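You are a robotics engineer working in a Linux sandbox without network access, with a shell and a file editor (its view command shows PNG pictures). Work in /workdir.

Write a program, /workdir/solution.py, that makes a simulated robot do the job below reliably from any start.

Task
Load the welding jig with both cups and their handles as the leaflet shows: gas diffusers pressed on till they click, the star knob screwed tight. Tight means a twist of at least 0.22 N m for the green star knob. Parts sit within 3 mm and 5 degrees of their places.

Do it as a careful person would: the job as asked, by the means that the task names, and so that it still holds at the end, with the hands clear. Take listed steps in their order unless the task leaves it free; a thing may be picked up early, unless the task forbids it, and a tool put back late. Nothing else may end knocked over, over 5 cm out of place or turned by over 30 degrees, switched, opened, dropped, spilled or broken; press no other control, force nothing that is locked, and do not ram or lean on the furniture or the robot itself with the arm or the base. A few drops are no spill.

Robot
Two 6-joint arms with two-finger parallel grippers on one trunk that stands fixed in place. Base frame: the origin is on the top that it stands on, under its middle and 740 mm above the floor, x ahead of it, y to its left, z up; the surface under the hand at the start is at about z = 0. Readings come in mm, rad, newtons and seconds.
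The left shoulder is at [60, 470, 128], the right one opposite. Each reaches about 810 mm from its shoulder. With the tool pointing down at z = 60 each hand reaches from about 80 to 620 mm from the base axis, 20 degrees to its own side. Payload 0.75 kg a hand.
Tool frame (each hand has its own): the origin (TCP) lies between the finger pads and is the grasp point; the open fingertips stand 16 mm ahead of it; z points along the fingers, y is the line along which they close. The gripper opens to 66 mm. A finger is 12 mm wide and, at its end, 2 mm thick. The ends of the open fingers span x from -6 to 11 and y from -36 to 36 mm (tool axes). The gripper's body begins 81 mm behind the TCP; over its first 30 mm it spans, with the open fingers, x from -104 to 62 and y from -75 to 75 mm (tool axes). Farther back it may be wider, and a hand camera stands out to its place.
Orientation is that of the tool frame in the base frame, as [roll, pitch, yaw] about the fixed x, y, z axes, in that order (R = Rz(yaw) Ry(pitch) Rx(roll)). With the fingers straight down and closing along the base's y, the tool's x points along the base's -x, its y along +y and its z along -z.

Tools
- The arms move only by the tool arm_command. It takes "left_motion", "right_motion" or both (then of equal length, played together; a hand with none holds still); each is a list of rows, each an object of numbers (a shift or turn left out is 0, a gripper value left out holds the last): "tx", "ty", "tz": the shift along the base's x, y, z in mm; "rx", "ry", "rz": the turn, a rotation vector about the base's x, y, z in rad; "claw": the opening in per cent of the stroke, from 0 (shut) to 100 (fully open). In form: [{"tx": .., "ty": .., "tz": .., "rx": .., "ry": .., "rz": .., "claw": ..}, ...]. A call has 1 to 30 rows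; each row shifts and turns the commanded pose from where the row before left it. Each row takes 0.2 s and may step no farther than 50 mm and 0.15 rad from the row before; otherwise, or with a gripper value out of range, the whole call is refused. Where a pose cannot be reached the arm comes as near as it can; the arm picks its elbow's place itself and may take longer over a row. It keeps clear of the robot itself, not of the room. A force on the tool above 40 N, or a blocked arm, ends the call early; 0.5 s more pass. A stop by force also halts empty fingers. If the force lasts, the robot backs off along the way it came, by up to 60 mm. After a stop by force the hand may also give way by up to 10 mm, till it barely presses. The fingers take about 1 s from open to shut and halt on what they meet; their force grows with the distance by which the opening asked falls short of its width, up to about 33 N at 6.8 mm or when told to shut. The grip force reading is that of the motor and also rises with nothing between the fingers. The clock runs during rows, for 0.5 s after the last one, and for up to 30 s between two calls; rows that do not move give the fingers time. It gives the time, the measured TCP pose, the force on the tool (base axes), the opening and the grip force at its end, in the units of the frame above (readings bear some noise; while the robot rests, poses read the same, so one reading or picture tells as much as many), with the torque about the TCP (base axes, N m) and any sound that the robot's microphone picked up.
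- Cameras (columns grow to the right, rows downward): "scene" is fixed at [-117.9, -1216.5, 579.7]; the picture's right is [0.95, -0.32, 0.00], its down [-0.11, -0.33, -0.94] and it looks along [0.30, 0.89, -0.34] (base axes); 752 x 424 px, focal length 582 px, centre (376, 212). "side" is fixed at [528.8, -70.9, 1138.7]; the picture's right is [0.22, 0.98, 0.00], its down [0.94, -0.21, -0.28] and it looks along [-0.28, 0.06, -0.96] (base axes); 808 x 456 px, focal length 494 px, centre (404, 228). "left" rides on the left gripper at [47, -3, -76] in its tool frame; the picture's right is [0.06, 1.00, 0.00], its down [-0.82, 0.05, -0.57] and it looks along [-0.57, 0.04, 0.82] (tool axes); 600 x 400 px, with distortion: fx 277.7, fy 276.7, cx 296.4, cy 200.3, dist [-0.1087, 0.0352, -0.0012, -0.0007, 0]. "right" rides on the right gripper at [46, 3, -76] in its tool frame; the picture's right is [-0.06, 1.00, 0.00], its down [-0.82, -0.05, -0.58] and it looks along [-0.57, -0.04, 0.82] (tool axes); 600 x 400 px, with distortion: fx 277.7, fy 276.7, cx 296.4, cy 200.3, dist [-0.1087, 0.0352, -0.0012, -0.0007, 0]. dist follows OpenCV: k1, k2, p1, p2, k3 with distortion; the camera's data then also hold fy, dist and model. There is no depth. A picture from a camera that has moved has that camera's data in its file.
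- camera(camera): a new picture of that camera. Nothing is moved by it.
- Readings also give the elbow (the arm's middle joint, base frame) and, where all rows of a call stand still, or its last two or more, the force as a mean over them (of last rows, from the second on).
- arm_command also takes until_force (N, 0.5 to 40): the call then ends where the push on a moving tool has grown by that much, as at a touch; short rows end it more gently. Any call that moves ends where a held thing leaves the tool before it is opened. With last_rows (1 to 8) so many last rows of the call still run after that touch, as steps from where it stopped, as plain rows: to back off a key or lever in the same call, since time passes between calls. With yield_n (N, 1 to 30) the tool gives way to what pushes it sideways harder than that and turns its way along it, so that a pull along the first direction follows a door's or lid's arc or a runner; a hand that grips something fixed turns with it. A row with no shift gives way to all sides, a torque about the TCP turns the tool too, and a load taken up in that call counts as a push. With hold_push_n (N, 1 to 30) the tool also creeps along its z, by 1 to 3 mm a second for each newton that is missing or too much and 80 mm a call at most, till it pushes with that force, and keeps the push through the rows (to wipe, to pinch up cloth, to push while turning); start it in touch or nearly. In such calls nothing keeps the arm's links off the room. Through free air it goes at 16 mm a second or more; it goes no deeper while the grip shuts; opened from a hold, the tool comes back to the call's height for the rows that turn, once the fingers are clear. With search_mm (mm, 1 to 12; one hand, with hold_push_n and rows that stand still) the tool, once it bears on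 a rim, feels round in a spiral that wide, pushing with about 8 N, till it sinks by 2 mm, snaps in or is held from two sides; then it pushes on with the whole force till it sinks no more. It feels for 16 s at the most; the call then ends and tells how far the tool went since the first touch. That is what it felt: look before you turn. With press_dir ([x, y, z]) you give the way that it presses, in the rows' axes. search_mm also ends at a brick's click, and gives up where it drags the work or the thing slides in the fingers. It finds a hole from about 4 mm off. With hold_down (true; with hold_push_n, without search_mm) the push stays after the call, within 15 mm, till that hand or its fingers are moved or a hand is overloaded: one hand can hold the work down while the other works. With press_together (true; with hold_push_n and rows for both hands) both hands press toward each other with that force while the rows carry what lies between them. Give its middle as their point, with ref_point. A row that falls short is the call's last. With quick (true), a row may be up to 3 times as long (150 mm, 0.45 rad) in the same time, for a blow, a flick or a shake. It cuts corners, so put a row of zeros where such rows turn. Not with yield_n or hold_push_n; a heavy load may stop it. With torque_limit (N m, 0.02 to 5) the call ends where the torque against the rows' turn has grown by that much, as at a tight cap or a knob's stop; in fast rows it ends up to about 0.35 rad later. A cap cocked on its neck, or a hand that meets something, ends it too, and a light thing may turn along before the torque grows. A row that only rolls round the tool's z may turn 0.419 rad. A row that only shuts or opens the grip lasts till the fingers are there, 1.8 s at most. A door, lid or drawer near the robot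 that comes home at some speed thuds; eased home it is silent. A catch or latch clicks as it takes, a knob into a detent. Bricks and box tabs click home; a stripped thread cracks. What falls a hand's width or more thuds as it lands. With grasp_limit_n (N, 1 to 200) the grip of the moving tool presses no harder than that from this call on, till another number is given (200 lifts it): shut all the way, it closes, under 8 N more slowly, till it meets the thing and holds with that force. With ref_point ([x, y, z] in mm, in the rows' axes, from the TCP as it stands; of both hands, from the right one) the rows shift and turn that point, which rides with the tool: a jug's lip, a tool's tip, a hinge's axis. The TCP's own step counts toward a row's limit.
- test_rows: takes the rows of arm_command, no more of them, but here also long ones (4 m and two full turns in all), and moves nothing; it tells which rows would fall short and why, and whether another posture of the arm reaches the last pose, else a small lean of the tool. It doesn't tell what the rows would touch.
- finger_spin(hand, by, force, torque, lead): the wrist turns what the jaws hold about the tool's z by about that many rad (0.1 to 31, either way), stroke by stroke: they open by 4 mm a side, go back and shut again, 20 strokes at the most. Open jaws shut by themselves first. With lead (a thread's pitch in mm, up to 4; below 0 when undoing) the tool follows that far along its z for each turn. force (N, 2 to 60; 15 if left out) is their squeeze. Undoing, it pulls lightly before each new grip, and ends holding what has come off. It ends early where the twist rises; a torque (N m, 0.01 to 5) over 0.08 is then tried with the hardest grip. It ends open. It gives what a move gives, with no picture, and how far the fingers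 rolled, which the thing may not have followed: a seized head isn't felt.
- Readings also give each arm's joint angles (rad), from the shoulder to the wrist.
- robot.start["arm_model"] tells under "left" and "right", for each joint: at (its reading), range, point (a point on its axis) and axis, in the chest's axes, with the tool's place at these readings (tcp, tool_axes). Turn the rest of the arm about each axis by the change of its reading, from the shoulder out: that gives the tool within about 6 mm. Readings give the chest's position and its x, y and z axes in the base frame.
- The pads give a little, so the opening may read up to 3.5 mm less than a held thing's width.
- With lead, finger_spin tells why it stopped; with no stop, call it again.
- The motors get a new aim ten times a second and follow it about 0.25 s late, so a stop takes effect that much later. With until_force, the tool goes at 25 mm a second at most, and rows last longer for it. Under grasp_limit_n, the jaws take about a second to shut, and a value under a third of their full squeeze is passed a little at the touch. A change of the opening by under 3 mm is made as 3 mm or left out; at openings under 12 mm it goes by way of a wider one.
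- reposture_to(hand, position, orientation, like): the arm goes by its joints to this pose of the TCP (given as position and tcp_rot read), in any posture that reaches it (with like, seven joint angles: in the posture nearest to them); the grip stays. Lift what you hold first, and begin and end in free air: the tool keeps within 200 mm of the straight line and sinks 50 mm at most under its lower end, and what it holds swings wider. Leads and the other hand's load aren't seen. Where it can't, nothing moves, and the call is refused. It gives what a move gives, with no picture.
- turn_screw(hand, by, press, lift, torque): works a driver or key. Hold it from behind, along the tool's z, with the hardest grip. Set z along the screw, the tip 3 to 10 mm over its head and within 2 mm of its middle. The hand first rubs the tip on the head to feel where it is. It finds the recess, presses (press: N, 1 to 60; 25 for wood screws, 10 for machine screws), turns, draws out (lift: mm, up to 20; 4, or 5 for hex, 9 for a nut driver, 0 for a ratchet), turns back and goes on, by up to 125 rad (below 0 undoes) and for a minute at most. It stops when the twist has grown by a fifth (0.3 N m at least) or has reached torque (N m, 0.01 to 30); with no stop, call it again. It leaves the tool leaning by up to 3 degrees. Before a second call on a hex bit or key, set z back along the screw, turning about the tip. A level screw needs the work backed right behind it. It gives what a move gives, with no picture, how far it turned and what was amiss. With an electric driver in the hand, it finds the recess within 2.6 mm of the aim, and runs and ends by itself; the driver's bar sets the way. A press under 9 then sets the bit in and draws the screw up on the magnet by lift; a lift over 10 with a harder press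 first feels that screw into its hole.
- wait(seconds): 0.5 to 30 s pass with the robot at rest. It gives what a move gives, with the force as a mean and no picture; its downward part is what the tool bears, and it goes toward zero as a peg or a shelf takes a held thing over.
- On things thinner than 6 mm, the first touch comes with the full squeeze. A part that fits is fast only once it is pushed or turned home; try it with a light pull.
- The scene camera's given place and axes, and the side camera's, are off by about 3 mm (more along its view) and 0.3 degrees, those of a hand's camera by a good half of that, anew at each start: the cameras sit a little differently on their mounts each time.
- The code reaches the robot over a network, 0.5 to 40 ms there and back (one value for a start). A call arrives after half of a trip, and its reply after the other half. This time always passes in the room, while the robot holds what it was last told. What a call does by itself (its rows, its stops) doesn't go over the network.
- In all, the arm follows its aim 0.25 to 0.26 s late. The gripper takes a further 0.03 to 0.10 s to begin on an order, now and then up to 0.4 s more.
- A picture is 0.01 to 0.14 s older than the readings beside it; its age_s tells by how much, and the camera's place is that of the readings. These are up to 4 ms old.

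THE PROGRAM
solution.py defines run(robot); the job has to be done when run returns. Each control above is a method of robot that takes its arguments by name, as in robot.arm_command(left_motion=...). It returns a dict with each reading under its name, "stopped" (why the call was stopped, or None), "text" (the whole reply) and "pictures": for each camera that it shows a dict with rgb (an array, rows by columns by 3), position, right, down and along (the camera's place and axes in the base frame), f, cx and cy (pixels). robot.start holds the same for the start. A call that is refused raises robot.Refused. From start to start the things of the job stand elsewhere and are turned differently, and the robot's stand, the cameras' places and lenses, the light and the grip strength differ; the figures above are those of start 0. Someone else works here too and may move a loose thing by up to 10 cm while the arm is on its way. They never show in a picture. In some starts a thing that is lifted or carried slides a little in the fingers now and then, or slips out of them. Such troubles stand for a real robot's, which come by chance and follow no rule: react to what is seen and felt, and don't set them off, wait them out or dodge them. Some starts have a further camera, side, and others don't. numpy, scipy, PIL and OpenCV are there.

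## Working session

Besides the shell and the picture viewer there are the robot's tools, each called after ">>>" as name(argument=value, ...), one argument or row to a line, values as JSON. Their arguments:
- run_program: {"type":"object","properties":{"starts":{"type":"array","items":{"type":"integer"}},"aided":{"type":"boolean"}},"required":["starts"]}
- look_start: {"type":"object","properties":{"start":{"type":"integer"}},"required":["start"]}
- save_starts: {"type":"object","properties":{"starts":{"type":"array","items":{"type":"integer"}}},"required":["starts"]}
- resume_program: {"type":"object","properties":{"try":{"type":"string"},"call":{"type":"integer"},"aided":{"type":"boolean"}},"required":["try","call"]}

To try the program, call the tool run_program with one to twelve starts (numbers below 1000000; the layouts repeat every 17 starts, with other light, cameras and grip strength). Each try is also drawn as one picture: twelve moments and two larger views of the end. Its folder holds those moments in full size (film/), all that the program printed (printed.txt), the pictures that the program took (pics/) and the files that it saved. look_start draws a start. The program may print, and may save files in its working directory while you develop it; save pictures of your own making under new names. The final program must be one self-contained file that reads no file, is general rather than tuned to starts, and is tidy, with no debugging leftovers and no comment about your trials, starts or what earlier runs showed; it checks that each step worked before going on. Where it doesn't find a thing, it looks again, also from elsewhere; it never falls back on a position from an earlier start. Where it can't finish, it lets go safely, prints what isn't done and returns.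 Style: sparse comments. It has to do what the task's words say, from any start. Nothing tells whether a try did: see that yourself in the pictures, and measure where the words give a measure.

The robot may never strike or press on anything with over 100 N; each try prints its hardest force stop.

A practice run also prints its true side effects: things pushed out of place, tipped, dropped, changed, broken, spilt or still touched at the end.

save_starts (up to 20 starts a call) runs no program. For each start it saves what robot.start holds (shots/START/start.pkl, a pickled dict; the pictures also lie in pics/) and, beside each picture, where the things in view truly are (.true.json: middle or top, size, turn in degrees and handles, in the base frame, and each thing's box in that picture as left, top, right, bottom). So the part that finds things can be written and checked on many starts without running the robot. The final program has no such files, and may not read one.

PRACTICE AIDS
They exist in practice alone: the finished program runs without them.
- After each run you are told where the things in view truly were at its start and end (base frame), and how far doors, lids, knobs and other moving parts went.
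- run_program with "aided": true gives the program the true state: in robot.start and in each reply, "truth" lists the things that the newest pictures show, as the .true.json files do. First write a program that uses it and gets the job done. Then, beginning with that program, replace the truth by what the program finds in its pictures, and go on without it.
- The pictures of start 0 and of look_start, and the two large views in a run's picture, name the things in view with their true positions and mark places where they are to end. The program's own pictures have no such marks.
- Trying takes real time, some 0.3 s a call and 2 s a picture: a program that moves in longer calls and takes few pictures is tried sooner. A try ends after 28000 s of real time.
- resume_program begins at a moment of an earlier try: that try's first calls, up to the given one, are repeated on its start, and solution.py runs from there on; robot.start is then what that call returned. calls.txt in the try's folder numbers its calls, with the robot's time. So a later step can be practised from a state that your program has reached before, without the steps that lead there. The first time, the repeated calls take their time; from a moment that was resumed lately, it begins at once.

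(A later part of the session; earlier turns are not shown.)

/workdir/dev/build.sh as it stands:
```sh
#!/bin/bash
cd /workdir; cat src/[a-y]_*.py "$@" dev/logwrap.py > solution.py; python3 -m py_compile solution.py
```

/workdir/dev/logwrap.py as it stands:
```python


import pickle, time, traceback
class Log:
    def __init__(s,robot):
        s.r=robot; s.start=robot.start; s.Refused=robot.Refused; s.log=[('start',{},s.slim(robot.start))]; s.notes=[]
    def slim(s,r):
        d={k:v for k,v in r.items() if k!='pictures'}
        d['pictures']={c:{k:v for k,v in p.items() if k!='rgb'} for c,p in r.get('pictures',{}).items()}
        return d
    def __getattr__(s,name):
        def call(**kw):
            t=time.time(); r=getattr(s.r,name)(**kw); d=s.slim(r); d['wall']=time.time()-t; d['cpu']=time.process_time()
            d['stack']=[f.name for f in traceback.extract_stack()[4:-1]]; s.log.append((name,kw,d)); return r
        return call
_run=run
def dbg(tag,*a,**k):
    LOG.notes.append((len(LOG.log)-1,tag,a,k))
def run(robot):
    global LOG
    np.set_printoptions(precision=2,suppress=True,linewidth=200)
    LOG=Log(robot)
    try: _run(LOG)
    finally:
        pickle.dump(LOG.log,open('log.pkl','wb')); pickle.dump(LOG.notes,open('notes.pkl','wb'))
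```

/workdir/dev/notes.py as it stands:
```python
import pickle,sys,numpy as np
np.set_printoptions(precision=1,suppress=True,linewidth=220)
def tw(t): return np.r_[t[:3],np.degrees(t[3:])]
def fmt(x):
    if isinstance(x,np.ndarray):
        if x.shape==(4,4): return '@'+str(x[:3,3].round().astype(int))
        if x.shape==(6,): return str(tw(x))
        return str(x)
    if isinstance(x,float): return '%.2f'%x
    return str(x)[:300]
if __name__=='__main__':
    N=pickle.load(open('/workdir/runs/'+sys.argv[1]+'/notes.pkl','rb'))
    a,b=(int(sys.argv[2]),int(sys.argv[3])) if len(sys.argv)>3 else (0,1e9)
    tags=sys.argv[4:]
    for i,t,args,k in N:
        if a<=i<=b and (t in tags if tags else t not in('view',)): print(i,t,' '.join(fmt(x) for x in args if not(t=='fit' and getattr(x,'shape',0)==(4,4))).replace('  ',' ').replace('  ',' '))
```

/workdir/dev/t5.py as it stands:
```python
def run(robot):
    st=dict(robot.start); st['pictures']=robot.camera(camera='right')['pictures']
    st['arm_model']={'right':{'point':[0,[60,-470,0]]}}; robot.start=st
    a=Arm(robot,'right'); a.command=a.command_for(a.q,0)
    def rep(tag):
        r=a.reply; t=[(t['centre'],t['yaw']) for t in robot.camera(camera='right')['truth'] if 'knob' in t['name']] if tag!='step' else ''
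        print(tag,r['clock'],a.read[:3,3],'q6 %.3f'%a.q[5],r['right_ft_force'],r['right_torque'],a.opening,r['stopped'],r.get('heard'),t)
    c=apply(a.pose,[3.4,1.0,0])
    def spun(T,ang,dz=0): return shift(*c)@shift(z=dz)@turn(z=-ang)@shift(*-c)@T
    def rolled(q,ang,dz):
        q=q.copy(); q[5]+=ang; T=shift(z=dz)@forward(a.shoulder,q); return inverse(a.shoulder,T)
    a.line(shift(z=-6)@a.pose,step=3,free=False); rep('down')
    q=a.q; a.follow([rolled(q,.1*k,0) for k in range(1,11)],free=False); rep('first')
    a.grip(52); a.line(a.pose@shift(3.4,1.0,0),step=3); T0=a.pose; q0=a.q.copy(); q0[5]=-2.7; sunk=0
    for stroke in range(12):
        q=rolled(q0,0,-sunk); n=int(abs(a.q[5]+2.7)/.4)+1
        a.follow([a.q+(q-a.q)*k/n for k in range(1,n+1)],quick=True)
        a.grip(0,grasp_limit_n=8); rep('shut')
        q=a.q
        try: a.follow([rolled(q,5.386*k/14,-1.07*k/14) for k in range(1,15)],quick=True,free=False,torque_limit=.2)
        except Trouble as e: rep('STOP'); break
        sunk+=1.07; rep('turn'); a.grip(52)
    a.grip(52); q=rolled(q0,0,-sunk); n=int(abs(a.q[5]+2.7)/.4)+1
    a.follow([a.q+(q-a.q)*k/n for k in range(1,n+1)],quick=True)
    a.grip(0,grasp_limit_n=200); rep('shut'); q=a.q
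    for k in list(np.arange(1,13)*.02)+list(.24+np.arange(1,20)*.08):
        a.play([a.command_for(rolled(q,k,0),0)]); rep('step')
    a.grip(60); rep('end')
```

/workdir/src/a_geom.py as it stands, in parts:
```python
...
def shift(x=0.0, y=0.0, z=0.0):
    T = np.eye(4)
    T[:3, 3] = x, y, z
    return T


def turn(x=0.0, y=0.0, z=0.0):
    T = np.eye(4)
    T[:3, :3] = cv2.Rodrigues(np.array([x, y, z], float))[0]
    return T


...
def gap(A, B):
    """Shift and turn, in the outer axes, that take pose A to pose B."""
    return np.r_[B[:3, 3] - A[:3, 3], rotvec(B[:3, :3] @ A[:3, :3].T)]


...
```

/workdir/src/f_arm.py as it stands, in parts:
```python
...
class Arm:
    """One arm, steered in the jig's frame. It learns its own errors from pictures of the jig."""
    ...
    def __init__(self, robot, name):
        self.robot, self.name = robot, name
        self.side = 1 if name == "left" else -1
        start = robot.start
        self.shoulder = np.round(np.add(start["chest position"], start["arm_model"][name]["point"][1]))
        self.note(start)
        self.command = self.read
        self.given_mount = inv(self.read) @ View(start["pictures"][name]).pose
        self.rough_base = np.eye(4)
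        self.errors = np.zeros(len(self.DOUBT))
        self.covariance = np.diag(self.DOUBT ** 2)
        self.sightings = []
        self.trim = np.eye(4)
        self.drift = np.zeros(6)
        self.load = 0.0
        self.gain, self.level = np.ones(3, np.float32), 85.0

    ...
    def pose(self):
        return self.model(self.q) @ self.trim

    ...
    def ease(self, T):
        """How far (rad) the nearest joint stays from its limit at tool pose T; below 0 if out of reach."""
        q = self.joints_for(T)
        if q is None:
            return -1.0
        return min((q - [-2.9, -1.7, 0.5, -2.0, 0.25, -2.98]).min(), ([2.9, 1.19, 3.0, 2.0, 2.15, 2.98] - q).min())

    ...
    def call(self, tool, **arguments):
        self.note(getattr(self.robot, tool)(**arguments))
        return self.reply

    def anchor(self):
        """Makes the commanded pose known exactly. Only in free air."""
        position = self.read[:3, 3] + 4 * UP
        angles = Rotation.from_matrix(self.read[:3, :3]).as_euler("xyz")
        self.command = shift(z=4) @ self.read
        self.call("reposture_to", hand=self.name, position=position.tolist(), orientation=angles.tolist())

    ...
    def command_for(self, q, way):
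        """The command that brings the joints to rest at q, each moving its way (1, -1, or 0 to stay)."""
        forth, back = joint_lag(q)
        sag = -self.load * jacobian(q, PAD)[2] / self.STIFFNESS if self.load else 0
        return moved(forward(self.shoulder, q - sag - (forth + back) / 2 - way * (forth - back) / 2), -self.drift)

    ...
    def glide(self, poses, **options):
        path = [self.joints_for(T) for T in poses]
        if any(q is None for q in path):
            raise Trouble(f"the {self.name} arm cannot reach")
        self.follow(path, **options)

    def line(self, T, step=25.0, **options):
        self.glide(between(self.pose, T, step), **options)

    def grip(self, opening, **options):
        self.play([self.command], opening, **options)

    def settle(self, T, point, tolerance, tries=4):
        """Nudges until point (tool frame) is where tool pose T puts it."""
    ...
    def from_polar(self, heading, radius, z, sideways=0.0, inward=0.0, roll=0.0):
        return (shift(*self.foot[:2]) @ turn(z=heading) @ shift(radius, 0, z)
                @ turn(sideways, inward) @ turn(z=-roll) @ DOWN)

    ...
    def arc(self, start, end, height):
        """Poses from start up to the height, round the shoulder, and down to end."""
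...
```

>>> resume_program(
  try="010_start9",
  call=446,
  aided=true,
)

```text
start 9: the program ran to its end; ended at 693 s after 49 calls; force stops 0; side effects: none; picture: runs/013_start9/film.png
truly, at the start (base frame, mm): copper nest middle [383.0, 147.0, 9.0], turned -51.0 degrees; blue handle block middle [501.0, 63.0, 23.0], turned -153.0 degrees; small steel cup middle [552.0, 235.0, 31.0], turned -158.0 degrees; small cup handle middle [306.0, 257.0, 6.0], turned 90.0 degrees; red pressure disc middle [495.0, 353.0, 16.0], turned -107.0 degrees; copper nest middle [546.0, -316.0, 9.0], turned -23.0 degrees; blue handle block middle [186.0, -261.0, 23.0], turned 114.0 degrees; small steel cup middle [342.0, -552.0, 31.0], turned 167.0 degrees; small cup handle middle [349.0, -316.0, 6.0], turned -110.0 degrees; red pressure disc middle [258.0, -466.0, 16.0], turned -40.0 degrees; grey clamp bar middle [455.0, -78.0, 6.0], turned 101.0 degrees; brass collar middle [303.0, 308.0, 6.0], turned 36.0 degrees; gas diffuser middle [334.0, 434.0, 27.0], turned -72.0 degrees; gas diffuser middle [347.0, -263.0, 27.0], turned -105.0 degrees; green star knob middle [563.0, -407.0, 12.0], turned -45.0 degrees; leaflet middle [653.0, -33.0, 133.0], turned -93.0 degrees
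truly, at the end (base frame, mm): copper nest middle [310.0, -110.0, 25.0], turned 44.0 degrees; blue handle block middle [310.0, 55.0, 39.0], turned 90.0 degrees; small steel cup middle [311.0, 10.0, 57.0], turned 120.0 degrees; small cup handle middle [226.0, 154.0, 6.0], turned 132.0 degrees; red pressure disc middle [310.0, -110.0, 98.0], turned 150.0 degrees; copper nest middle [310.0, 10.0, 25.0], turned 165.0 degrees; blue handle block middle [310.0, -155.0, 39.0], turned -90.0 degrees; small steel cup middle [311.0, -110.0, 57.0], turned -89.0 degrees; small cup handle middle [310.0, -149.0, 60.0], turned -90.0 degrees; red pressure disc middle [311.0, 10.0, 98.0], turned 15.0 degrees; grey clamp bar middle [311.0, -50.0, 104.0], turned 90.0 degrees; brass collar middle [310.0, -50.0, 116.0], turned -30.0 degrees; gas diffuser middle [353.0, 50.0, 48.0], turned -61.0 degrees; gas diffuser middle [353.0, -150.0, 48.0], turned -150.0 degrees; green star knob middle [310.0, -50.0, 141.0], turned -79.0 degrees; leaflet middle [653.0, -33.0, 133.0], turned -93.0 degrees
] q6 -2.602 [0.0, -0.1, -1.8] [0.13, -0.05, -0.03] 0.0 None None 
step 674.0 [309.2 -44.5 178.5] q6 -2.573 [2.0, 5.0, 0.8] [-0.01, 0.05, 0.01] 0.0 None None 
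step 674.7 [309.2 -44.5 178.5] q6 -2.557 [1.8, 3.6, 0.9] [0.05, -0.01, 0.0] 0.0 None None 
step 675.4 [309.2 -44.6 178.5] q6 -2.537 [1.9, 3.3, 0.8] [0.02, 0.02, -0.01] 0.0 None None 
step 676.1 [309.2 -44.6 178.6] q6 -2.522 [0.4, -0.2, -1.9] [0.09, -0.03, 0.0] 0.0 None None 
step 676.8 [309.2 -44.6 178.7] q6 -2.498 [0.3, 0.7, -1.6] [0.07, -0.03, -0.02] 0.0 None None 
step 677.5 [309.2 -44.6 178.7] q6 -2.483 [-1.0, 0.4, -1.9] [0.08, -0.06, 0.02] 0.0 None None 
step 678.3 [309.4 -44.6 178.8] q6 -2.398 [2.5, 3.7, 1.8] [-0.07, 0.15, 0.03] 0.0 None None 
step 679.0 [309.6 -45.1 178.2] q6 -2.314 [3.4, 6.4, 2.6] [-0.16, 0.15, 0.01] 0.0 None None 
step 679.7 [310.1 -45.2 178. ] q6 -2.239 [2.6, 4.3, 0.8] [0.01, 0.05, -0.02] 0.0 None None 
step 680.4 [310.2 -45.1 177.9] q6 -2.161 [2.9, 3.7, 1.5] [-0.06, 0.09, 0.02] 0.0 None None 
step 681.1 [310.8 -45.2 177.6] q6 -2.076 [2.5, 4.7, 1.3] [-0.03, 0.09, -0.02] 0.0 None None 
step 681.8 [310.9 -45.  175.8] q6 -1.991 [-0.2, -0.1, -2.2] [0.2, -0.03, 0.01] 0.0 None None 
step 682.6 [310.9 -44.8 174.5] q6 -1.916 [3.0, 5.0, -0.8] [0.11, -0.03, 0.0] 0.0 None None 
step 683.4 [311.1 -45.  174.5] q6 -1.836 [3.5, 4.6, 0.0] [-0.06, -0.05, 0.04] 0.0 None None 
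step 684.1 [311.1 -45.5 174.3] q6 -1.756 [0.6, 0.9, -2.5] [0.1, -0.02, 0.0] 0.0 None None 
step 684.9 [310.7 -45.2 173.9] q6 -1.669 [5.7, 8.9, 1.5] [-0.1, 0.13, 0.01] 0.0 None None 
step 685.6 [310.6 -45.3 173.9] q6 -1.595 [3.2, 6.9, 1.1] [0.01, -0.08, 0.02] 0.0 None None 
step 686.3 [310.6 -45.  173.4] q6 -1.508 [5.8, 8.8, 2.0] [-0.11, 0.16, 0.03] 0.0 None None 
step 687.0 [310.  -44.8 173. ] q6 -1.430 [4.3, 7.2, 1.2] [0.0, 0.05, 0.01] 0.0 None None 
step 687.7 [310.3 -45.  173.2] q6 -1.351 [2.8, 4.2, -0.1] [-0.01, 0.04, 0.0] 0.0 None None 
step 688.5 [310.5 -45.1 173.3] q6 -1.271 [3.8, 5.2, 0.1] [-0.07, 0.04, 0.01] 0.0 None None 
step 689.2 [310.4 -44.9 173.3] q6 -1.192 [5.5, 8.8, 2.8] [-0.12, 0.12, 0.0] 0.0 None None 
step 689.9 [309.6 -45.8 173.4] q6 -1.106 [-0.1, -0.2, -2.7] [0.09, -0.13, 0.01] 0.0 None None 
step 690.6 [309.8 -45.9 173.6] q6 -1.027 [4.3, 6.2, 1.4] [-0.09, 0.13, 0.03] 0.0 None None 
step 691.3 [310.  -46.1 173.7] q6 -0.944 [3.0, 5.5, -0.4] [-0.08, 0.11, -0.01] 0.0 None None 
end 692.6 [310.1 -46.2 173.8] q6 -0.944 [1.2, 3.0, -0.9] [0.06, -0.01, -0.02] 60.2 None None [([310.0, -50.0, 141.0], -79.0)]
```

```bash
cd /workdir; head -12 runs/013_start9/printed.txt
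```

```text
down 651.7 [309.3 -47.4 166.6] q6 0.111 [-0.3, 0.7, 5.8] [-0.26, 0.11, 0.01] 37.8 None None [([311.0, -49.0, 146.0], 0.0)]
first 654.9 [310.3 -49.2 167.1] q6 1.111 [2.2, 2.6, 4.3] [-0.3, 0.16, 0.06] 37.8 None None [([311.0, -49.0, 147.0], -57.0)]
shut 662.1 [311.3 -47.2 169.5] q6 -2.697 [0.4, -0.8, -0.2] [-0.1, 0.13, 0.01] 37.8 None None [([310.0, -50.0, 141.0], -56.0)]
STOP 664.4 [317.1 -50.3 170.9] q6 -1.435 [1.1, 3.3, 1.7] [-0.14, 0.05, 0.01] 10.9 stopped in row 4 (right hand): the held thing left the tool; the commanded pose is now the measured one None [([310.0, -50.0, 141.0], -74.0)]
shut 669.0 [308.9 -45.9 172.5] q6 -2.707 [1.2, 2.6, 0.5] [-0.13, 0.09, -0.02] 0.0 None None [([310.0, -50.0, 141.0], -79.0)]
step 669.7 [307.9 -45.6 175.7] q6 -2.699 [-2.1, -2.0, -3.2] [0.07, -0.13, -0.02] 0.0 None None 
step 670.4 [308.3 -45.3 177.4] q6 -2.678 [-2.7, -3.7, -3.7] [0.06, -0.17, 0.0] 0.0 None None 
step 671.1 [308.4 -45.9 178.7] q6 -2.656 [-3.1, -3.9, -2.4] [0.16, -0.01, 0.04] 0.0 None None 
step 671.8 [309.5 -44.1 179. ] q6 -2.640 [2.1, 4.7, 0.7] [0.02, 0.01, -0.01] 0.0 None None 
step 672.5 [309.3 -44.4 178.5] q6 -2.616 [4.2, 6.9, 3.3] [-0.05, 0.11, 0.01] 0.0 None None 
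step 673.3 [309.2 -44.5 178.5] q6 -2.602 [0.0, -0.1, -1.8] [0.13, -0.05, -0.03] 0.0 None None 
step 674.0 [309.2 -44.5 178.5] q6 -2.573 [2.0, 5.0, 0.8] [-0.01, 0.05, 0.01] 0.0 None None 
```

```bash
cd /workdir && python3 - <<'E'
p='src/f_arm.py'; s=open(p).read()
s=s.replace('''                self.command = self.read
                raise''','''                self.command = self.command_for(self.q, 0)
                raise''')
open(p,'w').write(s)
p='dev/t5.py'; s=open(p).read()
s=s.replace('''    a.line(shift(z=-6)@a.pose,step=3,free=False); rep('down')
''','''    T=a.pose
    for rad in (.8,1.5,2.2):
        a.glide([shift(rad*np.cos(t),rad*np.sin(t),-5)@T for t in np.arange(8)*np.pi/4]+[shift(z=-5)@T],free=False); rep('wiggle')
        if a.pose[2,3]<T[2,3]-3: break
    a.line(shift(z=-7)@T,step=3,free=False); rep('down')
''').replace("shift(3.4,1.0,0),step=3)","shift(3.4,1.0,4),step=3)")
s=s.replace("rep('step')","dbg('step',k,a.q[5]-q[5],a.reply['right_torque'][2],a.opening,a.reply.get('heard'),[(t['yaw']) for t in robot.camera(camera='right')['truth'] if 'knob' in t['name']])")
open(p,'w').write(s)
E
dev/build.sh dev/t5.py
```

```text
(no output)
```

>>> resume_program(
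  try="010_start9",
  call=446,
  aided=true,
)

```text
start 9: the program ran to its end; ended at 694 s after 82 calls; force stops 0; side effects: none; picture: runs/014_start9/film.png
truly, at the start (base frame, mm): copper nest middle [383.0, 147.0, 9.0], turned -51.0 degrees; blue handle block middle [501.0, 63.0, 23.0], turned -153.0 degrees; small steel cup middle [552.0, 235.0, 31.0], turned -158.0 degrees; small cup handle middle [306.0, 257.0, 6.0], turned 90.0 degrees; red pressure disc middle [495.0, 353.0, 16.0], turned -107.0 degrees; copper nest middle [546.0, -316.0, 9.0], turned -23.0 degrees; blue handle block middle [186.0, -261.0, 23.0], turned 114.0 degrees; small steel cup middle [342.0, -552.0, 31.0], turned 167.0 degrees; small cup handle middle [349.0, -316.0, 6.0], turned -110.0 degrees; red pressure disc middle [258.0, -466.0, 16.0], turned -40.0 degrees; grey clamp bar middle [455.0, -78.0, 6.0], turned 101.0 degrees; brass collar middle [303.0, 308.0, 6.0], turned 36.0 degrees; gas diffuser middle [334.0, 434.0, 27.0], turned -72.0 degrees; gas diffuser middle [347.0, -263.0, 27.0], turned -105.0 degrees; green star knob middle [563.0, -407.0, 12.0], turned -45.0 degrees; leaflet middle [653.0, -33.0, 133.0], turned -93.0 degrees
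truly, at the end (base frame, mm): copper nest middle [310.0, -110.0, 25.0], turned 44.0 degrees; blue handle block middle [310.0, 55.0, 39.0], turned 90.0 degrees; small steel cup middle [311.0, 10.0, 57.0], turned 120.0 degrees; small cup handle middle [226.0, 154.0, 6.0], turned 132.0 degrees; red pressure disc middle [310.0, -110.0, 98.0], turned 150.0 degrees; copper nest middle [310.0, 10.0, 25.0], turned 165.0 degrees; blue handle block middle [310.0, -155.0, 39.0], turned -90.0 degrees; small steel cup middle [311.0, -110.0, 57.0], turned -89.0 degrees; small cup handle middle [310.0, -149.0, 60.0], turned -90.0 degrees; red pressure disc middle [311.0, 10.0, 98.0], turned 15.0 degrees; grey clamp bar middle [311.0, -50.0, 104.0], turned 90.0 degrees; brass collar middle [310.0, -50.0, 116.0], turned -30.0 degrees; gas diffuser middle [353.0, 50.0, 48.0], turned -61.0 degrees; gas diffuser middle [353.0, -150.0, 48.0], turned -150.0 degrees; green star knob middle [310.0, -50.0, 141.0], turned 118.0 degrees; leaflet middle [653.0, -33.0, 133.0], turned -93.0 degrees
wiggle 652.9 [309.2 -47.2 162.6] q6 0.115 [-2.2, -1.7, 0.1] [-0.13, 0.08, 0.01] 37.8 None None [([310.0, -50.0, 143.0], 0.0)]
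down 654.2 [308.8 -47.6 161.4] q6 0.113 [-0.4, -0.4, 4.2] [-0.23, 0.12, 0.02] 37.8 None None [([310.0, -50.0, 141.0], 0.0)]
first 657.4 [309.8 -49.8 161.3] q6 1.112 [-3.1, -6.6, -2.2] [0.54, 0.07, 0.07] 37.8 None None [([310.0, -50.0, 141.0], -57.0)]
shut 664.6 [309.2 -48.4 161.6] q6 -2.697 [-2.1, -2.3, 0.5] [-0.01, 0.01, -0.08] 39.2 None None [([310.0, -50.0, 141.0], -56.0)]
STOP 666.4 [314.9 -60.5 161.7] q6 -1.087 [-5.3, -5.9, -1.9] [0.04, 0.08, 0.02] 35.3 stopped in row 6 (right hand): the torque grew by the amount asked; the commanded pose is now the measured one None [([310.0, -50.0, 141.0], -137.0)]
shut 670.3 [312.7 -46.  155.1] q6 -2.704 [0.7, 2.1, -0.4] [0.0, -0.04, -0.01] 36.7 None None [([310.0, -50.0, 141.0], -136.0)]
end 694.2 [316.2 -48.6 157.3] q6 -0.953 [-4.4, -6.3, -0.7] [-0.14, 0.03, 0.01] 59.9 None None [([310.0, -50.0, 141.0], 118.0)]
```

```bash
cd /workdir; head -12 runs/014_start9/printed.txt; cd dev; python3 notes.py 014_start9
```

```text
wiggle 652.9 [309.2 -47.2 162.6] q6 0.115 [-2.2, -1.7, 0.1] [-0.13, 0.08, 0.01] 37.8 None None [([310.0, -50.0, 143.0], 0.0)]
down 654.2 [308.8 -47.6 161.4] q6 0.113 [-0.4, -0.4, 4.2] [-0.23, 0.12, 0.02] 37.8 None None [([310.0, -50.0, 141.0], 0.0)]
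first 657.4 [309.8 -49.8 161.3] q6 1.112 [-3.1, -6.6, -2.2] [0.54, 0.07, 0.07] 37.8 None None [([310.0, -50.0, 141.0], -57.0)]
shut 664.6 [309.2 -48.4 161.6] q6 -2.697 [-2.1, -2.3, 0.5] [-0.01, 0.01, -0.08] 39.2 None None [([310.0, -50.0, 141.0], -56.0)]
STOP 666.4 [314.9 -60.5 161.7] q6 -1.087 [-5.3, -5.9, -1.9] [0.04, 0.08, 0.02] 35.3 stopped in row 6 (right hand): the torque grew by the amount asked; the commanded pose is now the measured one None [([310.0, -50.0, 141.0], -137.0)]
shut 670.3 [312.7 -46.  155.1] q6 -2.704 [0.7, 2.1, -0.4] [0.0, -0.04, -0.01] 36.7 None None [([310.0, -50.0, 141.0], -136.0)]
end 694.2 [316.2 -48.6 157.3] q6 -0.953 [-4.4, -6.3, -0.7] [-0.14, 0.03, 0.01] 59.9 None None [([310.0, -50.0, 141.0], 118.0)]
20 step 0.02 0.00 0.04 36.70 None [-137.0]
22 step 0.04 0.02 0.04 36.70 None [-138.0]
24 step 0.06 0.04 0.06 36.70 None [-139.0]
26 step 0.08 0.06 0.07 36.70 None [-140.0]
28 step 0.10 0.08 0.04 36.70 None [-141.0]
30 step 0.12 0.10 0.09 36.70 None [-142.0]
32 step 0.14 0.12 0.07 36.70 None [-143.0]
34 step 0.16 0.14 0.05 36.70 None [-144.0]
36 step 0.18 0.16 0.07 36.70 None [-146.0]
38 step 0.20 0.18 0.07 36.70 None [-147.0]
40 step 0.22 0.20 0.10 36.70 None [-148.0]
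42 step 0.24 0.21 0.07 36.70 None [-149.0]
44 step 0.32 0.30 0.09 36.40 None [-153.0]
46 step 0.40 0.37 0.11 36.40 None [-157.0]
48 step 0.48 0.45 0.11 36.40 None [-161.0]
50 step 0.56 0.53 0.12 36.40 None [-165.0]
52 step 0.64 0.61 0.10 36.10 None [-169.0]
54 step 0.72 0.69 0.15 36.10 None [-174.0]
56 step 0.80 0.77 0.20 36.10 None [-177.0]
58 step 0.88 0.85 0.19 36.10 None [179.0]
60 step 0.96 0.93 0.24 36.10 None [175.0]
62 step 1.04 1.01 0.24 36.10 None [170.0]
64 step 1.12 1.09 0.24 36.10 None [166.0]
66 step 1.20 1.17 0.21 36.10 None [161.0]
68 step 1.28 1.25 0.26 36.10 None [157.0]
70 step 1.36 1.32 0.26 36.10 None [152.0]
72 step 1.44 1.40 0.28 36.10 None [148.0]
74 step 1.52 1.48 0.29 36.10 None [143.0]
76 step 1.60 1.56 0.25 36.10 None [138.0]
78 step 1.68 1.64 0.27 36.10 None [134.0]
80 step 1.76 1.72 0.27 36.10 None [129.0]
```

```bash
cd /workdir && cat > dev/t5.py <<'E'
def run(robot):
    st=dict(robot.start); st['pictures']=robot.camera(camera='right')['pictures']
    st['arm_model']={'right':{'point':[0,[60,-470,0]]}}; robot.start=st
    a=Arm(robot,'right'); a.command=a.command_for(a.q,0)
    def rep(tag):
        r=a.reply; t=[(t['centre'][2],t['yaw']) for t in robot.camera(camera='right')['truth'] if 'knob' in t['name']]
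        dbg(tag,r['clock'],a.read[:3,3],'q6 %.3f'%a.q[5],r['right_ft_force'],r['right_torque'],a.opening,r['stopped'],r.get('heard'),t)
    def roll(ang,dz=0,step=.41,**kw):
        n=int(abs(ang)/step)+1; z=a.command[:3,2]
        row=dict(zip(("tx","ty","tz","rx","ry","rz"),(np.r_[z*dz,z*ang]/n).tolist()))
        a.call('arm_command',right_motion=[row]*n,**kw)
        a.command=a.command_for(a.q,0) if a.reply['stopped'] else a.command@shift(z=dz)@turn(z=ang)
    T=a.pose
    for rad in (.8,1.5,2.2):
        a.glide([shift(rad*np.cos(t),rad*np.sin(t),-5)@T for t in np.arange(8)*np.pi/4]+[shift(z=-5)@T],free=False); rep('wiggle')
        if a.pose[2,3]<T[2,3]-3: break
    a.line(shift(z=-7)@T,step=3,free=False); rep('down')
    a.grip(54); z=159
    def centre():
        T=a.pose.copy(); T[:3,3]=307.1,-49.9,z; a.settle(T,[0,0,0],.7)
    for stroke in range(7):
        roll(-2.7-a.q[5]); centre(); a.grip(0,grasp_limit_n=15); rep('shut')
        roll(5.386,1.07); z-=1.07; rep('turn'); a.grip(54)
    for stroke in range(2):
        roll(-2.7-a.q[5]); centre(); a.grip(0,grasp_limit_n=200); rep('shut')
        while a.q[5]<2.4 and a.reply['right_torque'][2]<.12:
            roll(.12); dbg('s',a.q[5],a.reply['right_torque'][2])
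        if a.q[5]<2.4: break
        a.grip(54)
    for k in range(25):
        roll(.03); rep('step')
        if a.reply.get('heard') or a.reply['stopped']: break
    a.grip(60); rep('end')
E
dev/build.sh dev/t5.py
```

```text
(no output)
```

>>> resume_program(
  try="010_start9",
  call=446,
  aided=true,
)

```text
start 9: the program ran to its end; ended at 763 s after 120 calls; force stops 0; side effects: none; picture: runs/015_start9/film.png
truly, at the start (base frame, mm): copper nest middle [383.0, 147.0, 9.0], turned -51.0 degrees; blue handle block middle [501.0, 63.0, 23.0], turned -153.0 degrees; small steel cup middle [552.0, 235.0, 31.0], turned -158.0 degrees; small cup handle middle [306.0, 257.0, 6.0], turned 90.0 degrees; red pressure disc middle [495.0, 353.0, 16.0], turned -107.0 degrees; copper nest middle [546.0, -316.0, 9.0], turned -23.0 degrees; blue handle block middle [186.0, -261.0, 23.0], turned 114.0 degrees; small steel cup middle [342.0, -552.0, 31.0], turned 167.0 degrees; small cup handle middle [349.0, -316.0, 6.0], turned -110.0 degrees; red pressure disc middle [258.0, -466.0, 16.0], turned -40.0 degrees; grey clamp bar middle [455.0, -78.0, 6.0], turned 101.0 degrees; brass collar middle [303.0, 308.0, 6.0], turned 36.0 degrees; gas diffuser middle [334.0, 434.0, 27.0], turned -72.0 degrees; gas diffuser middle [347.0, -263.0, 27.0], turned -105.0 degrees; green star knob middle [563.0, -407.0, 12.0], turned -45.0 degrees; leaflet middle [653.0, -33.0, 133.0], turned -93.0 degrees
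truly, at the end (base frame, mm): copper nest middle [310.0, -110.0, 25.0], turned 44.0 degrees; blue handle block middle [310.0, 55.0, 39.0], turned 90.0 degrees; small steel cup middle [311.0, 10.0, 57.0], turned 120.0 degrees; small cup handle middle [226.0, 154.0, 6.0], turned 132.0 degrees; red pressure disc middle [310.0, -110.0, 98.0], turned 150.0 degrees; copper nest middle [310.0, 10.0, 25.0], turned 165.0 degrees; blue handle block middle [310.0, -155.0, 39.0], turned -90.0 degrees; small steel cup middle [310.0, -110.0, 57.0], turned -90.0 degrees; small cup handle middle [310.0, -149.0, 60.0], turned -90.0 degrees; red pressure disc middle [311.0, 10.0, 98.0], turned 15.0 degrees; grey clamp bar middle [311.0, -50.0, 104.0], turned 90.0 degrees; brass collar middle [310.0, -50.0, 116.0], turned -31.0 degrees; gas diffuser middle [353.0, 50.0, 48.0], turned -61.0 degrees; gas diffuser middle [353.0, -150.0, 48.0], turned -150.0 degrees; green star knob middle [310.0, -50.0, 134.0], turned -40.0 degrees; leaflet middle [653.0, -33.0, 133.0], turned -93.0 degrees
```

```bash
cd /workdir/dev; python3 notes.py 015_start9 | awk '$2=="s"{printf "%s:%s ",$3,$4;next}{print}'
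```

```text
3 wiggle 652.90 [309.2 -47.2 162.6] q6 0.115 [-2.2, -1.7, 0.1] [-0.13, 0.08, 0.01] 37.80 None None [(143.0, 0.0)]
5 down 654.20 [308.8 -47.6 161.4] q6 0.113 [-0.4, -0.4, 4.3] [-0.23, 0.12, 0.02] 37.80 None None [(141.0, 0.0)]
7 nudge [-3.4 -1.8 -4.3 0. 0. 0. ]
8 nudge [-1.4 0.5 0.2 0.5 -0.4 0.2]
9 nudge [-0.6 -0.3 0.1 0.3 -0.3 0.2]
11 shut 661.20 [307.3 -49.9 160.1] q6 -2.687 [-0.9, -0.2, 0.7] [-0.02, -0.05, -0.01] 38.60 None None [(141.0, 1.0)]
13 turn 664.50 [307.1 -50. 159.2] q6 2.697 [-2.1, -4.3, -0.1] [0.17, 0.13, 0.04] 38.40 None None [(140.0, 54.0)]
15 nudge [-0.3 0.6 -2.6 0. 0. 0. ]
16 nudge [-0.8 -0. 2.2 0.4 -0.3 0.3]
17 nudge [-0.8 0.5 1.3 0.6 -0.1 0.2]
18 nudge [-0.3 -0.1 0.3 0.3 -0.2 0.2]
20 shut 674.20 [307.1 -50. 158.8] q6 -2.691 [2.0, 3.6, 3.5] [-0.25, 0.12, 0.01] 38.10 None None [(140.0, 54.0)]
22 turn 677.50 [307.4 -50.3 157.6] q6 2.682 [-2.8, -4.7, -3.0] [0.26, 0.11, 0.04] 38.10 None None [(139.0, 108.0)]
24 nudge [ 0.4 0.1 -3.4 0. 0. 0. ]
25 nudge [ 0.1 0. -1. 0.1 0.1 0.1]
27 shut 684.60 [306.5 -50.2 159.3] q6 -2.692 [0.1, 1.7, 1.0] [0.0, 0.26, 0.01] 38.10 None None [(139.0, 108.0)]
29 turn 688.00 [307.3 -50.5 158.2] q6 2.690 [-3.9, -7.6, -0.1] [0.2, 0.03, 0.06] 38.10 None None [(138.0, 159.0)]
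31 nudge [ 0.6 0.2 -2.9 0. 0. 0. ]
32 nudge [-0.2 0.2 0.2 0.1 0.1 0.2]
34 shut 695.10 [307. -50. 156.8] q6 -2.699 [0.3, 1.3, 0.4] [0.0, 0.28, 0.03] 38.10 None None [(138.0, 159.0)]
36 turn 698.40 [307.2 -50.1 156.1] q6 2.686 [-2.8, -3.9, -0.4] [0.28, -0.03, -0.01] 38.10 None None [(137.0, -149.0)]
38 nudge [ 0.3 1. -1.5 0. 0. 0. ]
39 nudge [-1.1 -1. -1.2 -0. 0.1 -0.2]
40 nudge [ 0.3 0.3 0.1 0. -0. 0.2]
42 shut 706.90 [307.6 -49.8 154.3] q6 -2.690 [-1.4, -2.4, -0.3] [0.19, -0.19, 0.04] 38.10 None None [(137.0, -149.0)]
44 turn 710.20 [307.1 -49.9 153.2] q6 2.691 [-0.7, -0.9, -1.0] [-0.13, -0.12, 0.03] 38.10 None None [(136.0, -97.0)]
46 nudge [0.6 1.3 0.1 0. 0. 0. ]
47 nudge [-0.4 -0.5 0.4 -0. 0. 0.3]
49 shut 717.30 [307.7 -49.6 153.2] q6 -2.690 [-0.9, -0.8, -0.6] [0.1, -0.07, -0.05] 38.10 None None [(136.0, -97.0)]
51 turn 720.60 [307.2 -49.8 152.2] q6 2.683 [0.0, 0.0, 0.4] [-0.21, -0.11, 0.06] 38.10 None None [(135.0, -44.0)]
53 nudge [ 0.7 0.9 -0.5 0. 0. 0. ]
54 nudge [-0.5 -0.9 0.7 -0.1 0.1 -0. ]
55 nudge [ 0.5 0.7 -0.1 -0. 0. -0. ]
56 nudge [ 0.4 0.2 -0. -0.1 -0.2 -0.1]
58 shut 730.30 [306.6 -50.3 152.7] q6 -2.693 [-2.3, -3.5, 0.4] [0.2, -0.08, 0.0] 38.10 None None [(135.0, -44.0)]
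60 turn 733.60 [307.1 -50.7 151.5] q6 2.678 [1.0, 1.8, 1.5] [-0.1, -0.28, 0.05] 38.10 None None [(134.0, 8.0)]
62 nudge [-0.6 1.1 -0.6 0. 0. 0. ]
63 nudge [-1. 0.7 -0.8 -0. 0. -0.1]
64 nudge [-0.3 1.1 2.4 0.1 0.1 -0.1]
65 nudge [-0. 0.2 -0.2 0. -0.1 -0.1]
67 shut 742.90 [307.3 -49.9 151.7] q6 -2.700 [-0.7, -0.2, 0.4] [0.28, -0.1, -0.03] 37.80 None None [(134.0, 8.0)]
-2.59:0.12 70 step 744.40 [307.3 -49.9 151.7] q6 -2.565 [-0.3, 0.4, 0.0] [0.23, -0.05, 0.1] 37.80 None None [(134.0, 0.0)]
72 step 745.10 [307.3 -49.9 151.7] q6 -2.537 [-1.4, -2.7, 0.0] [0.34, -0.02, 0.09] 37.80 None None [(134.0, -1.0)]
74 step 745.80 [307.3 -49.9 151.7] q6 -2.510 [-1.7, -3.9, -0.1] [0.32, -0.11, 0.14] 37.80 None None [(134.0, -3.0)]
76 step 746.50 [307.3 -49.9 151.7] q6 -2.472 [1.0, 1.6, -0.5] [0.19, 0.03, 0.16] 37.80 None None [(134.0, -5.0)]
78 step 747.20 [307.3 -49.9 151.7] q6 -2.444 [1.4, 0.1, 0.1] [0.17, 0.04, 0.16] 37.80 None None [(134.0, -7.0)]
80 step 748.00 [307.3 -49.9 151.6] q6 -2.420 [1.3, 0.8, -0.4] [0.23, 0.04, 0.15] 37.80 None None [(134.0, -8.0)]
82 step 748.80 [307.3 -49.9 151.6] q6 -2.390 [1.7, 0.5, -0.2] [0.2, 0.01, 0.14] 37.80 None None [(134.0, -10.0)]
84 step 749.50 [307.3 -49.9 151.6] q6 -2.362 [0.5, 0.4, 0.3] [0.2, 0.01, 0.15] 37.80 None None [(134.0, -12.0)]
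86 step 750.20 [307.3 -49.9 151.6] q6 -2.329 [1.0, 1.1, -0.7] [0.17, 0.06, 0.19] 37.80 None None [(134.0, -14.0)]
88 step 751.00 [307.4 -49.9 151.6] q6 -2.303 [1.4, 0.3, 0.1] [0.21, -0.01, 0.18] 37.80 None None [(134.0, -15.0)]
90 step 751.70 [307.4 -49.9 151.6] q6 -2.272 [1.5, 1.0, -0.5] [0.22, 0.06, 0.21] 37.80 None None [(134.0, -17.0)]
92 step 752.40 [307.4 -49.9 151.6] q6 -2.242 [1.0, 1.1, 0.4] [0.2, 0.0, 0.19] 37.80 None None [(134.0, -19.0)]
94 step 753.10 [307.4 -49.9 151.6] q6 -2.216 [3.1, 6.3, 5.7] [-0.59, 0.06, 0.24] 37.80 None None [(134.0, -20.0)]
96 step 753.90 [307.3 -49.9 151.6] q6 -2.187 [1.1, 1.3, -0.1] [-0.18, 0.06, 0.23] 37.80 None None [(134.0, -22.0)]
98 step 754.60 [307.4 -49.9 151.6] q6 -2.161 [4.5, 4.9, 6.0] [-0.53, 0.07, 0.25] 37.80 None None [(134.0, -23.0)]
100 step 755.30 [307.3 -50. 151.6] q6 -2.129 [-1.1, -2.9, -0.6] [0.03, -0.24, 0.23] 37.80 None None [(134.0, -25.0)]
102 step 756.10 [307.4 -49.9 151.6] q6 -2.102 [0.8, 0.7, 0.4] [-0.12, -0.12, 0.27] 37.80 None None [(134.0, -27.0)]
104 step 756.90 [307.4 -49.9 151.6] q6 -2.074 [1.7, 2.3, 0.2] [0.05, 0.04, 0.27] 37.80 None None [(134.0, -28.0)]
106 step 757.60 [307.4 -49.9 151.6] q6 -2.043 [0.7, 0.7, -0.3] [0.19, -0.01, 0.25] 37.80 None None [(134.0, -30.0)]
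108 step 758.30 [307.4 -49.9 151.6] q6 -2.014 [0.6, 0.0, 1.0] [0.21, -0.06, 0.31] 37.80 None None [(134.0, -32.0)]
110 step 759.00 [307.4 -49.9 151.6] q6 -1.989 [3.6, 4.6, 3.1] [-0.09, -0.08, 0.3] 37.80 None None [(134.0, -33.0)]
112 step 759.80 [307.3 -50. 151.6] q6 -1.957 [-3.5, -5.3, -3.9] [0.37, -0.29, 0.31] 37.80 None None [(134.0, -35.0)]
114 step 760.50 [307.4 -49.9 151.6] q6 -1.931 [1.7, 1.8, 0.4] [-0.06, -0.15, 0.33] 37.80 None None [(134.0, -36.0)]
116 step 761.20 [307.4 -49.9 151.6] q6 -1.899 [3.9, 2.5, 3.8] [-0.08, -0.04, 0.36] 37.80 None None [(134.0, -38.0)]
118 step 761.90 [307.4 -49.9 151.6] q6 -1.875 [5.3, 5.5, 5.9] [-0.6, 0.14, 0.39] 37.80 None None [(134.0, -40.0)]
120 end 762.90 [307.3 -49.2 151. ] q6 -1.835 [3.9, 5.7, 1.6] [-0.22, 0.01, 0.02] 59.60 None None [(134.0, -40.0)]
```

```bash
cd /workdir && tail -5 runs/015_start9/calls.txt; python3 - <<'E'
p='dev/t5.py'; s=open(p).read()
a=s.index("    for stroke in range(2):")
s=s[:a]+'''    roll(-2.7-a.q[5]); centre(); a.grip(0,grasp_limit_n=200); rep('shut')
    roll(5.386,1.07,torque_limit=.25); rep('fast')
    for k in range(22):
        roll(.15); rep('step')
        if a.reply.get('heard') or a.reply['stopped']: break
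    a.grip(60); rep('end')
'''
s=s.replace("; rep('turn')","").replace("grasp_limit_n=15); rep('shut')","grasp_limit_n=15)")
open(p,'w').write(s)
E
dev/build.sh dev/t5.py
```

```text
562 761.2 s camera
563 761.9 s arm_command
564 761.9 s camera
565 762.9 s arm_command
566 762.9 s camera
```

>>> resume_program(
  try="010_start9",
  call=446,
  aided=true,
)

```text
start 9: the program ran to its end; ended at 760 s after 99 calls; force stops 0; side effects: none; picture: runs/016_start9/film.png
truly, at the start (base frame, mm): copper nest middle [383.0, 147.0, 9.0], turned -51.0 degrees; blue handle block middle [501.0, 63.0, 23.0], turned -153.0 degrees; small steel cup middle [552.0, 235.0, 31.0], turned -158.0 degrees; small cup handle middle [306.0, 257.0, 6.0], turned 90.0 degrees; red pressure disc middle [495.0, 353.0, 16.0], turned -107.0 degrees; copper nest middle [546.0, -316.0, 9.0], turned -23.0 degrees; blue handle block middle [186.0, -261.0, 23.0], turned 114.0 degrees; small steel cup middle [342.0, -552.0, 31.0], turned 167.0 degrees; small cup handle middle [349.0, -316.0, 6.0], turned -110.0 degrees; red pressure disc middle [258.0, -466.0, 16.0], turned -40.0 degrees; grey clamp bar middle [455.0, -78.0, 6.0], turned 101.0 degrees; brass collar middle [303.0, 308.0, 6.0], turned 36.0 degrees; gas diffuser middle [334.0, 434.0, 27.0], turned -72.0 degrees; gas diffuser middle [347.0, -263.0, 27.0], turned -105.0 degrees; green star knob middle [563.0, -407.0, 12.0], turned -45.0 degrees; leaflet middle [653.0, -33.0, 133.0], turned -93.0 degrees
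truly, at the end (base frame, mm): copper nest middle [310.0, -110.0, 25.0], turned 44.0 degrees; blue handle block middle [310.0, 55.0, 39.0], turned 90.0 degrees; small steel cup middle [311.0, 10.0, 57.0], turned 120.0 degrees; small cup handle middle [226.0, 154.0, 6.0], turned 132.0 degrees; red pressure disc middle [310.0, -110.0, 98.0], turned 150.0 degrees; copper nest middle [310.0, 10.0, 25.0], turned 164.0 degrees; blue handle block middle [310.0, -155.0, 39.0], turned -90.0 degrees; small steel cup middle [310.0, -110.0, 57.0], turned -90.0 degrees; small cup handle middle [310.0, -149.0, 60.0], turned -90.0 degrees; red pressure disc middle [311.0, 10.0, 98.0], turned 15.0 degrees; grey clamp bar middle [310.0, -50.0, 104.0], turned 90.0 degrees; brass collar middle [310.0, -50.0, 116.0], turned -31.0 degrees; gas diffuser middle [353.0, 50.0, 48.0], turned -61.0 degrees; gas diffuser middle [353.0, -150.0, 48.0], turned -150.0 degrees; green star knob middle [310.0, -50.0, 134.0], turned -109.0 degrees; leaflet middle [653.0, -33.0, 133.0], turned -93.0 degrees
```

```bash
cd /workdir/dev; python3 notes.py 016_start9 0 999 shut fast step end
```

```text
51 shut 741.00 [307.4 -49.7 151. ] q6 -2.697 [1.7, 2.7, -0.3] [-0.13, -0.02, -0.03] 37.80 None None [(134.0, 8.0)]
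53 fast 742.60 [307.4 -49.9 150.7] q6 -1.355 [0.1, 1.4, -0.2] [-0.16, 0.11, -0.36] 37.80 stopped in row 5 (right hand): the torque grew by the amount asked; the commanded pose is now the measured one None [(134.0, -69.0)]
55 step 743.30 [307.5 -49.9 150.7] q6 -1.296 [0.9, 0.9, 3.3] [0.0, -0.13, 0.45] 37.80 None None [(134.0, -72.0)]
57 step 744.00 [307.4 -49.9 150.7] q6 -1.157 [1.8, 1.9, 2.1] [-0.02, -0.08, 0.55] 37.80 None None [(134.0, -80.0)]
59 step 744.80 [307.4 -49.9 150.7] q6 -1.014 [0.2, -1.6, -0.1] [0.02, -0.1, 0.61] 37.80 None None [(134.0, -88.0)]
61 step 745.50 [307.5 -50.4 150.6] q6 -0.872 [-0.2, -3.2, -0.2] [0.09, -0.24, 0.71] 37.80 None None [(134.0, -94.0)]
63 step 746.20 [307.6 -51.1 150.6] q6 -0.726 [-1.5, -4.6, -0.9] [0.14, -0.21, 0.67] 38.10 None None [(134.0, -100.0)]
65 step 746.90 [307.4 -53.2 150.3] q6 -0.553 [-1.9, -4.3, 5.5] [0.01, -0.23, 0.48] 38.10 None None [(134.0, -101.0)]
67 step 747.60 [306.6 -54.9 150.2] q6 -0.431 [-3.0, -8.7, 7.8] [0.11, 0.04, 0.76] 37.50 None None [(134.0, -101.0)]
69 step 748.40 [306.9 -52.2 150.2] q6 -0.269 [0.6, -0.6, 6.6] [-0.29, 0.02, 0.62] 37.80 None None [(134.0, -101.0)]
71 step 749.10 [306.6 -51.9 150.2] q6 -0.133 [-1.1, -3.9, 3.5] [0.04, -0.14, 0.7] 38.40 None None [(134.0, -102.0)]
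73 step 749.80 [304.9 -52.4 150.1] q6 0.066 [-0.6, -1.9, 5.8] [-0.3, 0.06, 0.28] 38.10 None None [(134.0, -103.0)]
75 step 750.50 [306.4 -50.9 150.4] q6 0.187 [2.2, 0.0, 5.0] [-0.22, 0.1, 0.59] 37.80 None None [(134.0, -104.0)]
77 step 751.30 [306.4 -50.8 150.3] q6 0.313 [0.8, 0.3, 6.9] [-0.11, -0.04, 0.76] 38.40 None None [(134.0, -105.0)]
79 step 752.00 [303.7 -51.6 150. ] q6 0.492 [-1.4, -3.0, 5.7] [0.06, 0.08, 0.54] 37.80 None None [(134.0, -107.0)]
81 step 752.70 [304.6 -51. 150.2] q6 0.650 [-1.0, -3.1, 1.2] [-0.24, 0.0, 0.41] 37.80 None None [(134.0, -107.0)]
83 step 753.40 [306.2 -50.3 149.9] q6 0.773 [2.8, 3.8, 6.2] [-0.26, 0.0, 0.7] 38.10 None None [(134.0, -107.0)]
85 step 754.20 [303.3 -49.9 150.3] q6 0.955 [0.0, 1.4, 4.5] [-0.23, 0.1, 0.42] 37.80 None None [(134.0, -108.0)]
87 step 754.90 [301.4 -49.6 150.1] q6 1.080 [0.1, 0.8, 6.5] [-0.25, 0.05, 0.6] 37.50 None None [(134.0, -108.0)]
89 step 755.60 [298. -47.7 150.2] q6 1.282 [-2.9, -1.0, -0.5] [-0.36, 0.18, 0.22] 35.60 None None [(134.0, -108.0)]
91 step 756.30 [296.2 -45.9 150.2] q6 1.407 [-4.5, -2.6, 0.6] [-0.43, 0.16, 0.42] 34.40 None None [(134.0, -108.0)]
93 step 757.00 [294.7 -42.3 150.1] q6 1.596 [-1.4, 6.0, 0.0] [-0.26, 0.2, 0.12] 31.40 None None [(134.0, -109.0)]
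95 step 757.80 [293.8 -39.4 150.3] q6 1.729 [-2.9, 9.7, -0.4] [0.06, 0.19, 0.09] 29.10 None None [(134.0, -109.0)]
97 step 759.00 [285.9 -35.3 151.6] q6 1.898 [1.2, 1.8, 1.0] [-0.14, 0.08, 0.01] 0.00 stopped in row 1 (right hand): the held thing left the tool; the commanded pose is now the measured one None [(134.0, -109.0)]
99 end 760.50 [285.4 -35. 151.6] q6 1.897 [-1.2, -1.5, 0.0] [0.0, 0.0, -0.02] 59.90 None None [(134.0, -109.0)]
```

```bash
cd /workdir && cat > dev/t6.py <<'E'
def run(robot):
    a=Arm(robot,'left'); a.anchor(); b=Arm(robot,'right'); b.anchor()
    for x in (a,b): x.glide(x.arc(x.pose,x.from_polar(0.,210,290),0))
    rng=np.random.default_rng(1)
    for k in range(420):
        if k<260: p=[rng.uniform(-1.8,0),rng.uniform(110,220),rng.uniform(18,50),rng.uniform(-.5,.5),rng.uniform(-.2,.6),rng.uniform(-2.9,2.9)]
        else:
            t=rng.uniform(-.3,1.7); r=rng.uniform(70,160); x,y=r*np.cos(t)-60,r*np.sin(t)-470
            p=[np.arctan2(y,x),np.hypot(x,y),rng.uniform(18,120),rng.uniform(-.4,.4),rng.uniform(-.4,.1),rng.uniform(-2.9,2.9)]
        T=a.from_polar(*p)
        if a.ease(T)<0.02: continue
        way=[a.command,a.from_polar(p[0]/2,260,220,0,0,p[5]/2),a.from_polar(p[0],280,160,0,0,p[5]),T]
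        rows=[dict(zip(("tx","ty","tz","rx","ry","rz"),gap(A,B).tolist())) for A,B in zip(way,way[1:])]
        dbg('test',T,robot.test_rows(left_motion=rows)['text'])
E
dev/build.sh dev/t6.py
```

```text
(no output)
```

>>> run_program(
  starts=[2],
  aided=true,
)

```text
start 2: the program ran to its end; ended at 23 s after 403 calls; force stops 0; side effects: none; picture: runs/017_start2/film.png
truly, at the start (base frame, mm): copper nest middle [57.0, 179.0, 9.0], turned 48.0 degrees; blue handle block middle [84.0, 336.0, 23.0], turned 50.0 degrees; small steel cup middle [204.0, 275.0, 31.0], turned -83.0 degrees; small cup handle middle [306.0, 184.0, 6.0], turned 52.0 degrees; red pressure disc middle [373.0, 395.0, 16.0], turned -9.0 degrees; copper nest middle [29.0, -327.0, 9.0], turned 87.0 degrees; blue handle block middle [401.0, 12.0, 23.0], turned -25.0 degrees; small steel cup middle [493.0, -369.0, 31.0], turned -87.0 degrees; small cup handle middle [337.0, -317.0, 6.0], turned -99.0 degrees; red pressure disc middle [264.0, -391.0, 16.0], turned -27.0 degrees; grey clamp bar middle [165.0, -244.0, 6.0], turned -112.0 degrees; brass collar middle [90.0, 7.0, 6.0], turned -107.0 degrees; gas diffuser middle [376.0, 230.0, 27.0], turned 136.0 degrees; gas diffuser middle [250.0, -194.0, 27.0], turned -76.0 degrees; green star knob middle [393.0, -110.0, 12.0], turned 101.0 degrees; leaflet middle [549.0, 81.0, 133.0], turned -93.0 degrees
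truly, at the end (base frame, mm): copper nest middle [57.0, 179.0, 9.0], turned 48.0 degrees; blue handle block middle [84.0, 336.0, 23.0], turned 50.0 degrees; small steel cup middle [204.0, 275.0, 31.0], turned -83.0 degrees; small cup handle middle [306.0, 184.0, 6.0], turned 52.0 degrees; red pressure disc middle [373.0, 395.0, 16.0], turned -9.0 degrees; copper nest middle [29.0, -327.0, 9.0], turned 87.0 degrees; blue handle block middle [401.0, 12.0, 23.0], turned -25.0 degrees; small steel cup middle [493.0, -369.0, 31.0], turned -87.0 degrees; small cup handle middle [337.0, -317.0, 6.0], turned -99.0 degrees; red pressure disc middle [264.0, -391.0, 16.0], turned -27.0 degrees; grey clamp bar middle [165.0, -244.0, 6.0], turned -112.0 degrees; brass collar middle [90.0, 7.0, 6.0], turned -107.0 degrees; gas diffuser middle [376.0, 230.0, 27.0], turned 136.0 degrees; gas diffuser middle [250.0, -194.0, 27.0], turned -76.0 degrees; green star knob middle [393.0, -110.0, 12.0], turned 101.0 degrees; espresso mug middle [565.0, 573.0, 31.0], turned 110.0 degrees
```

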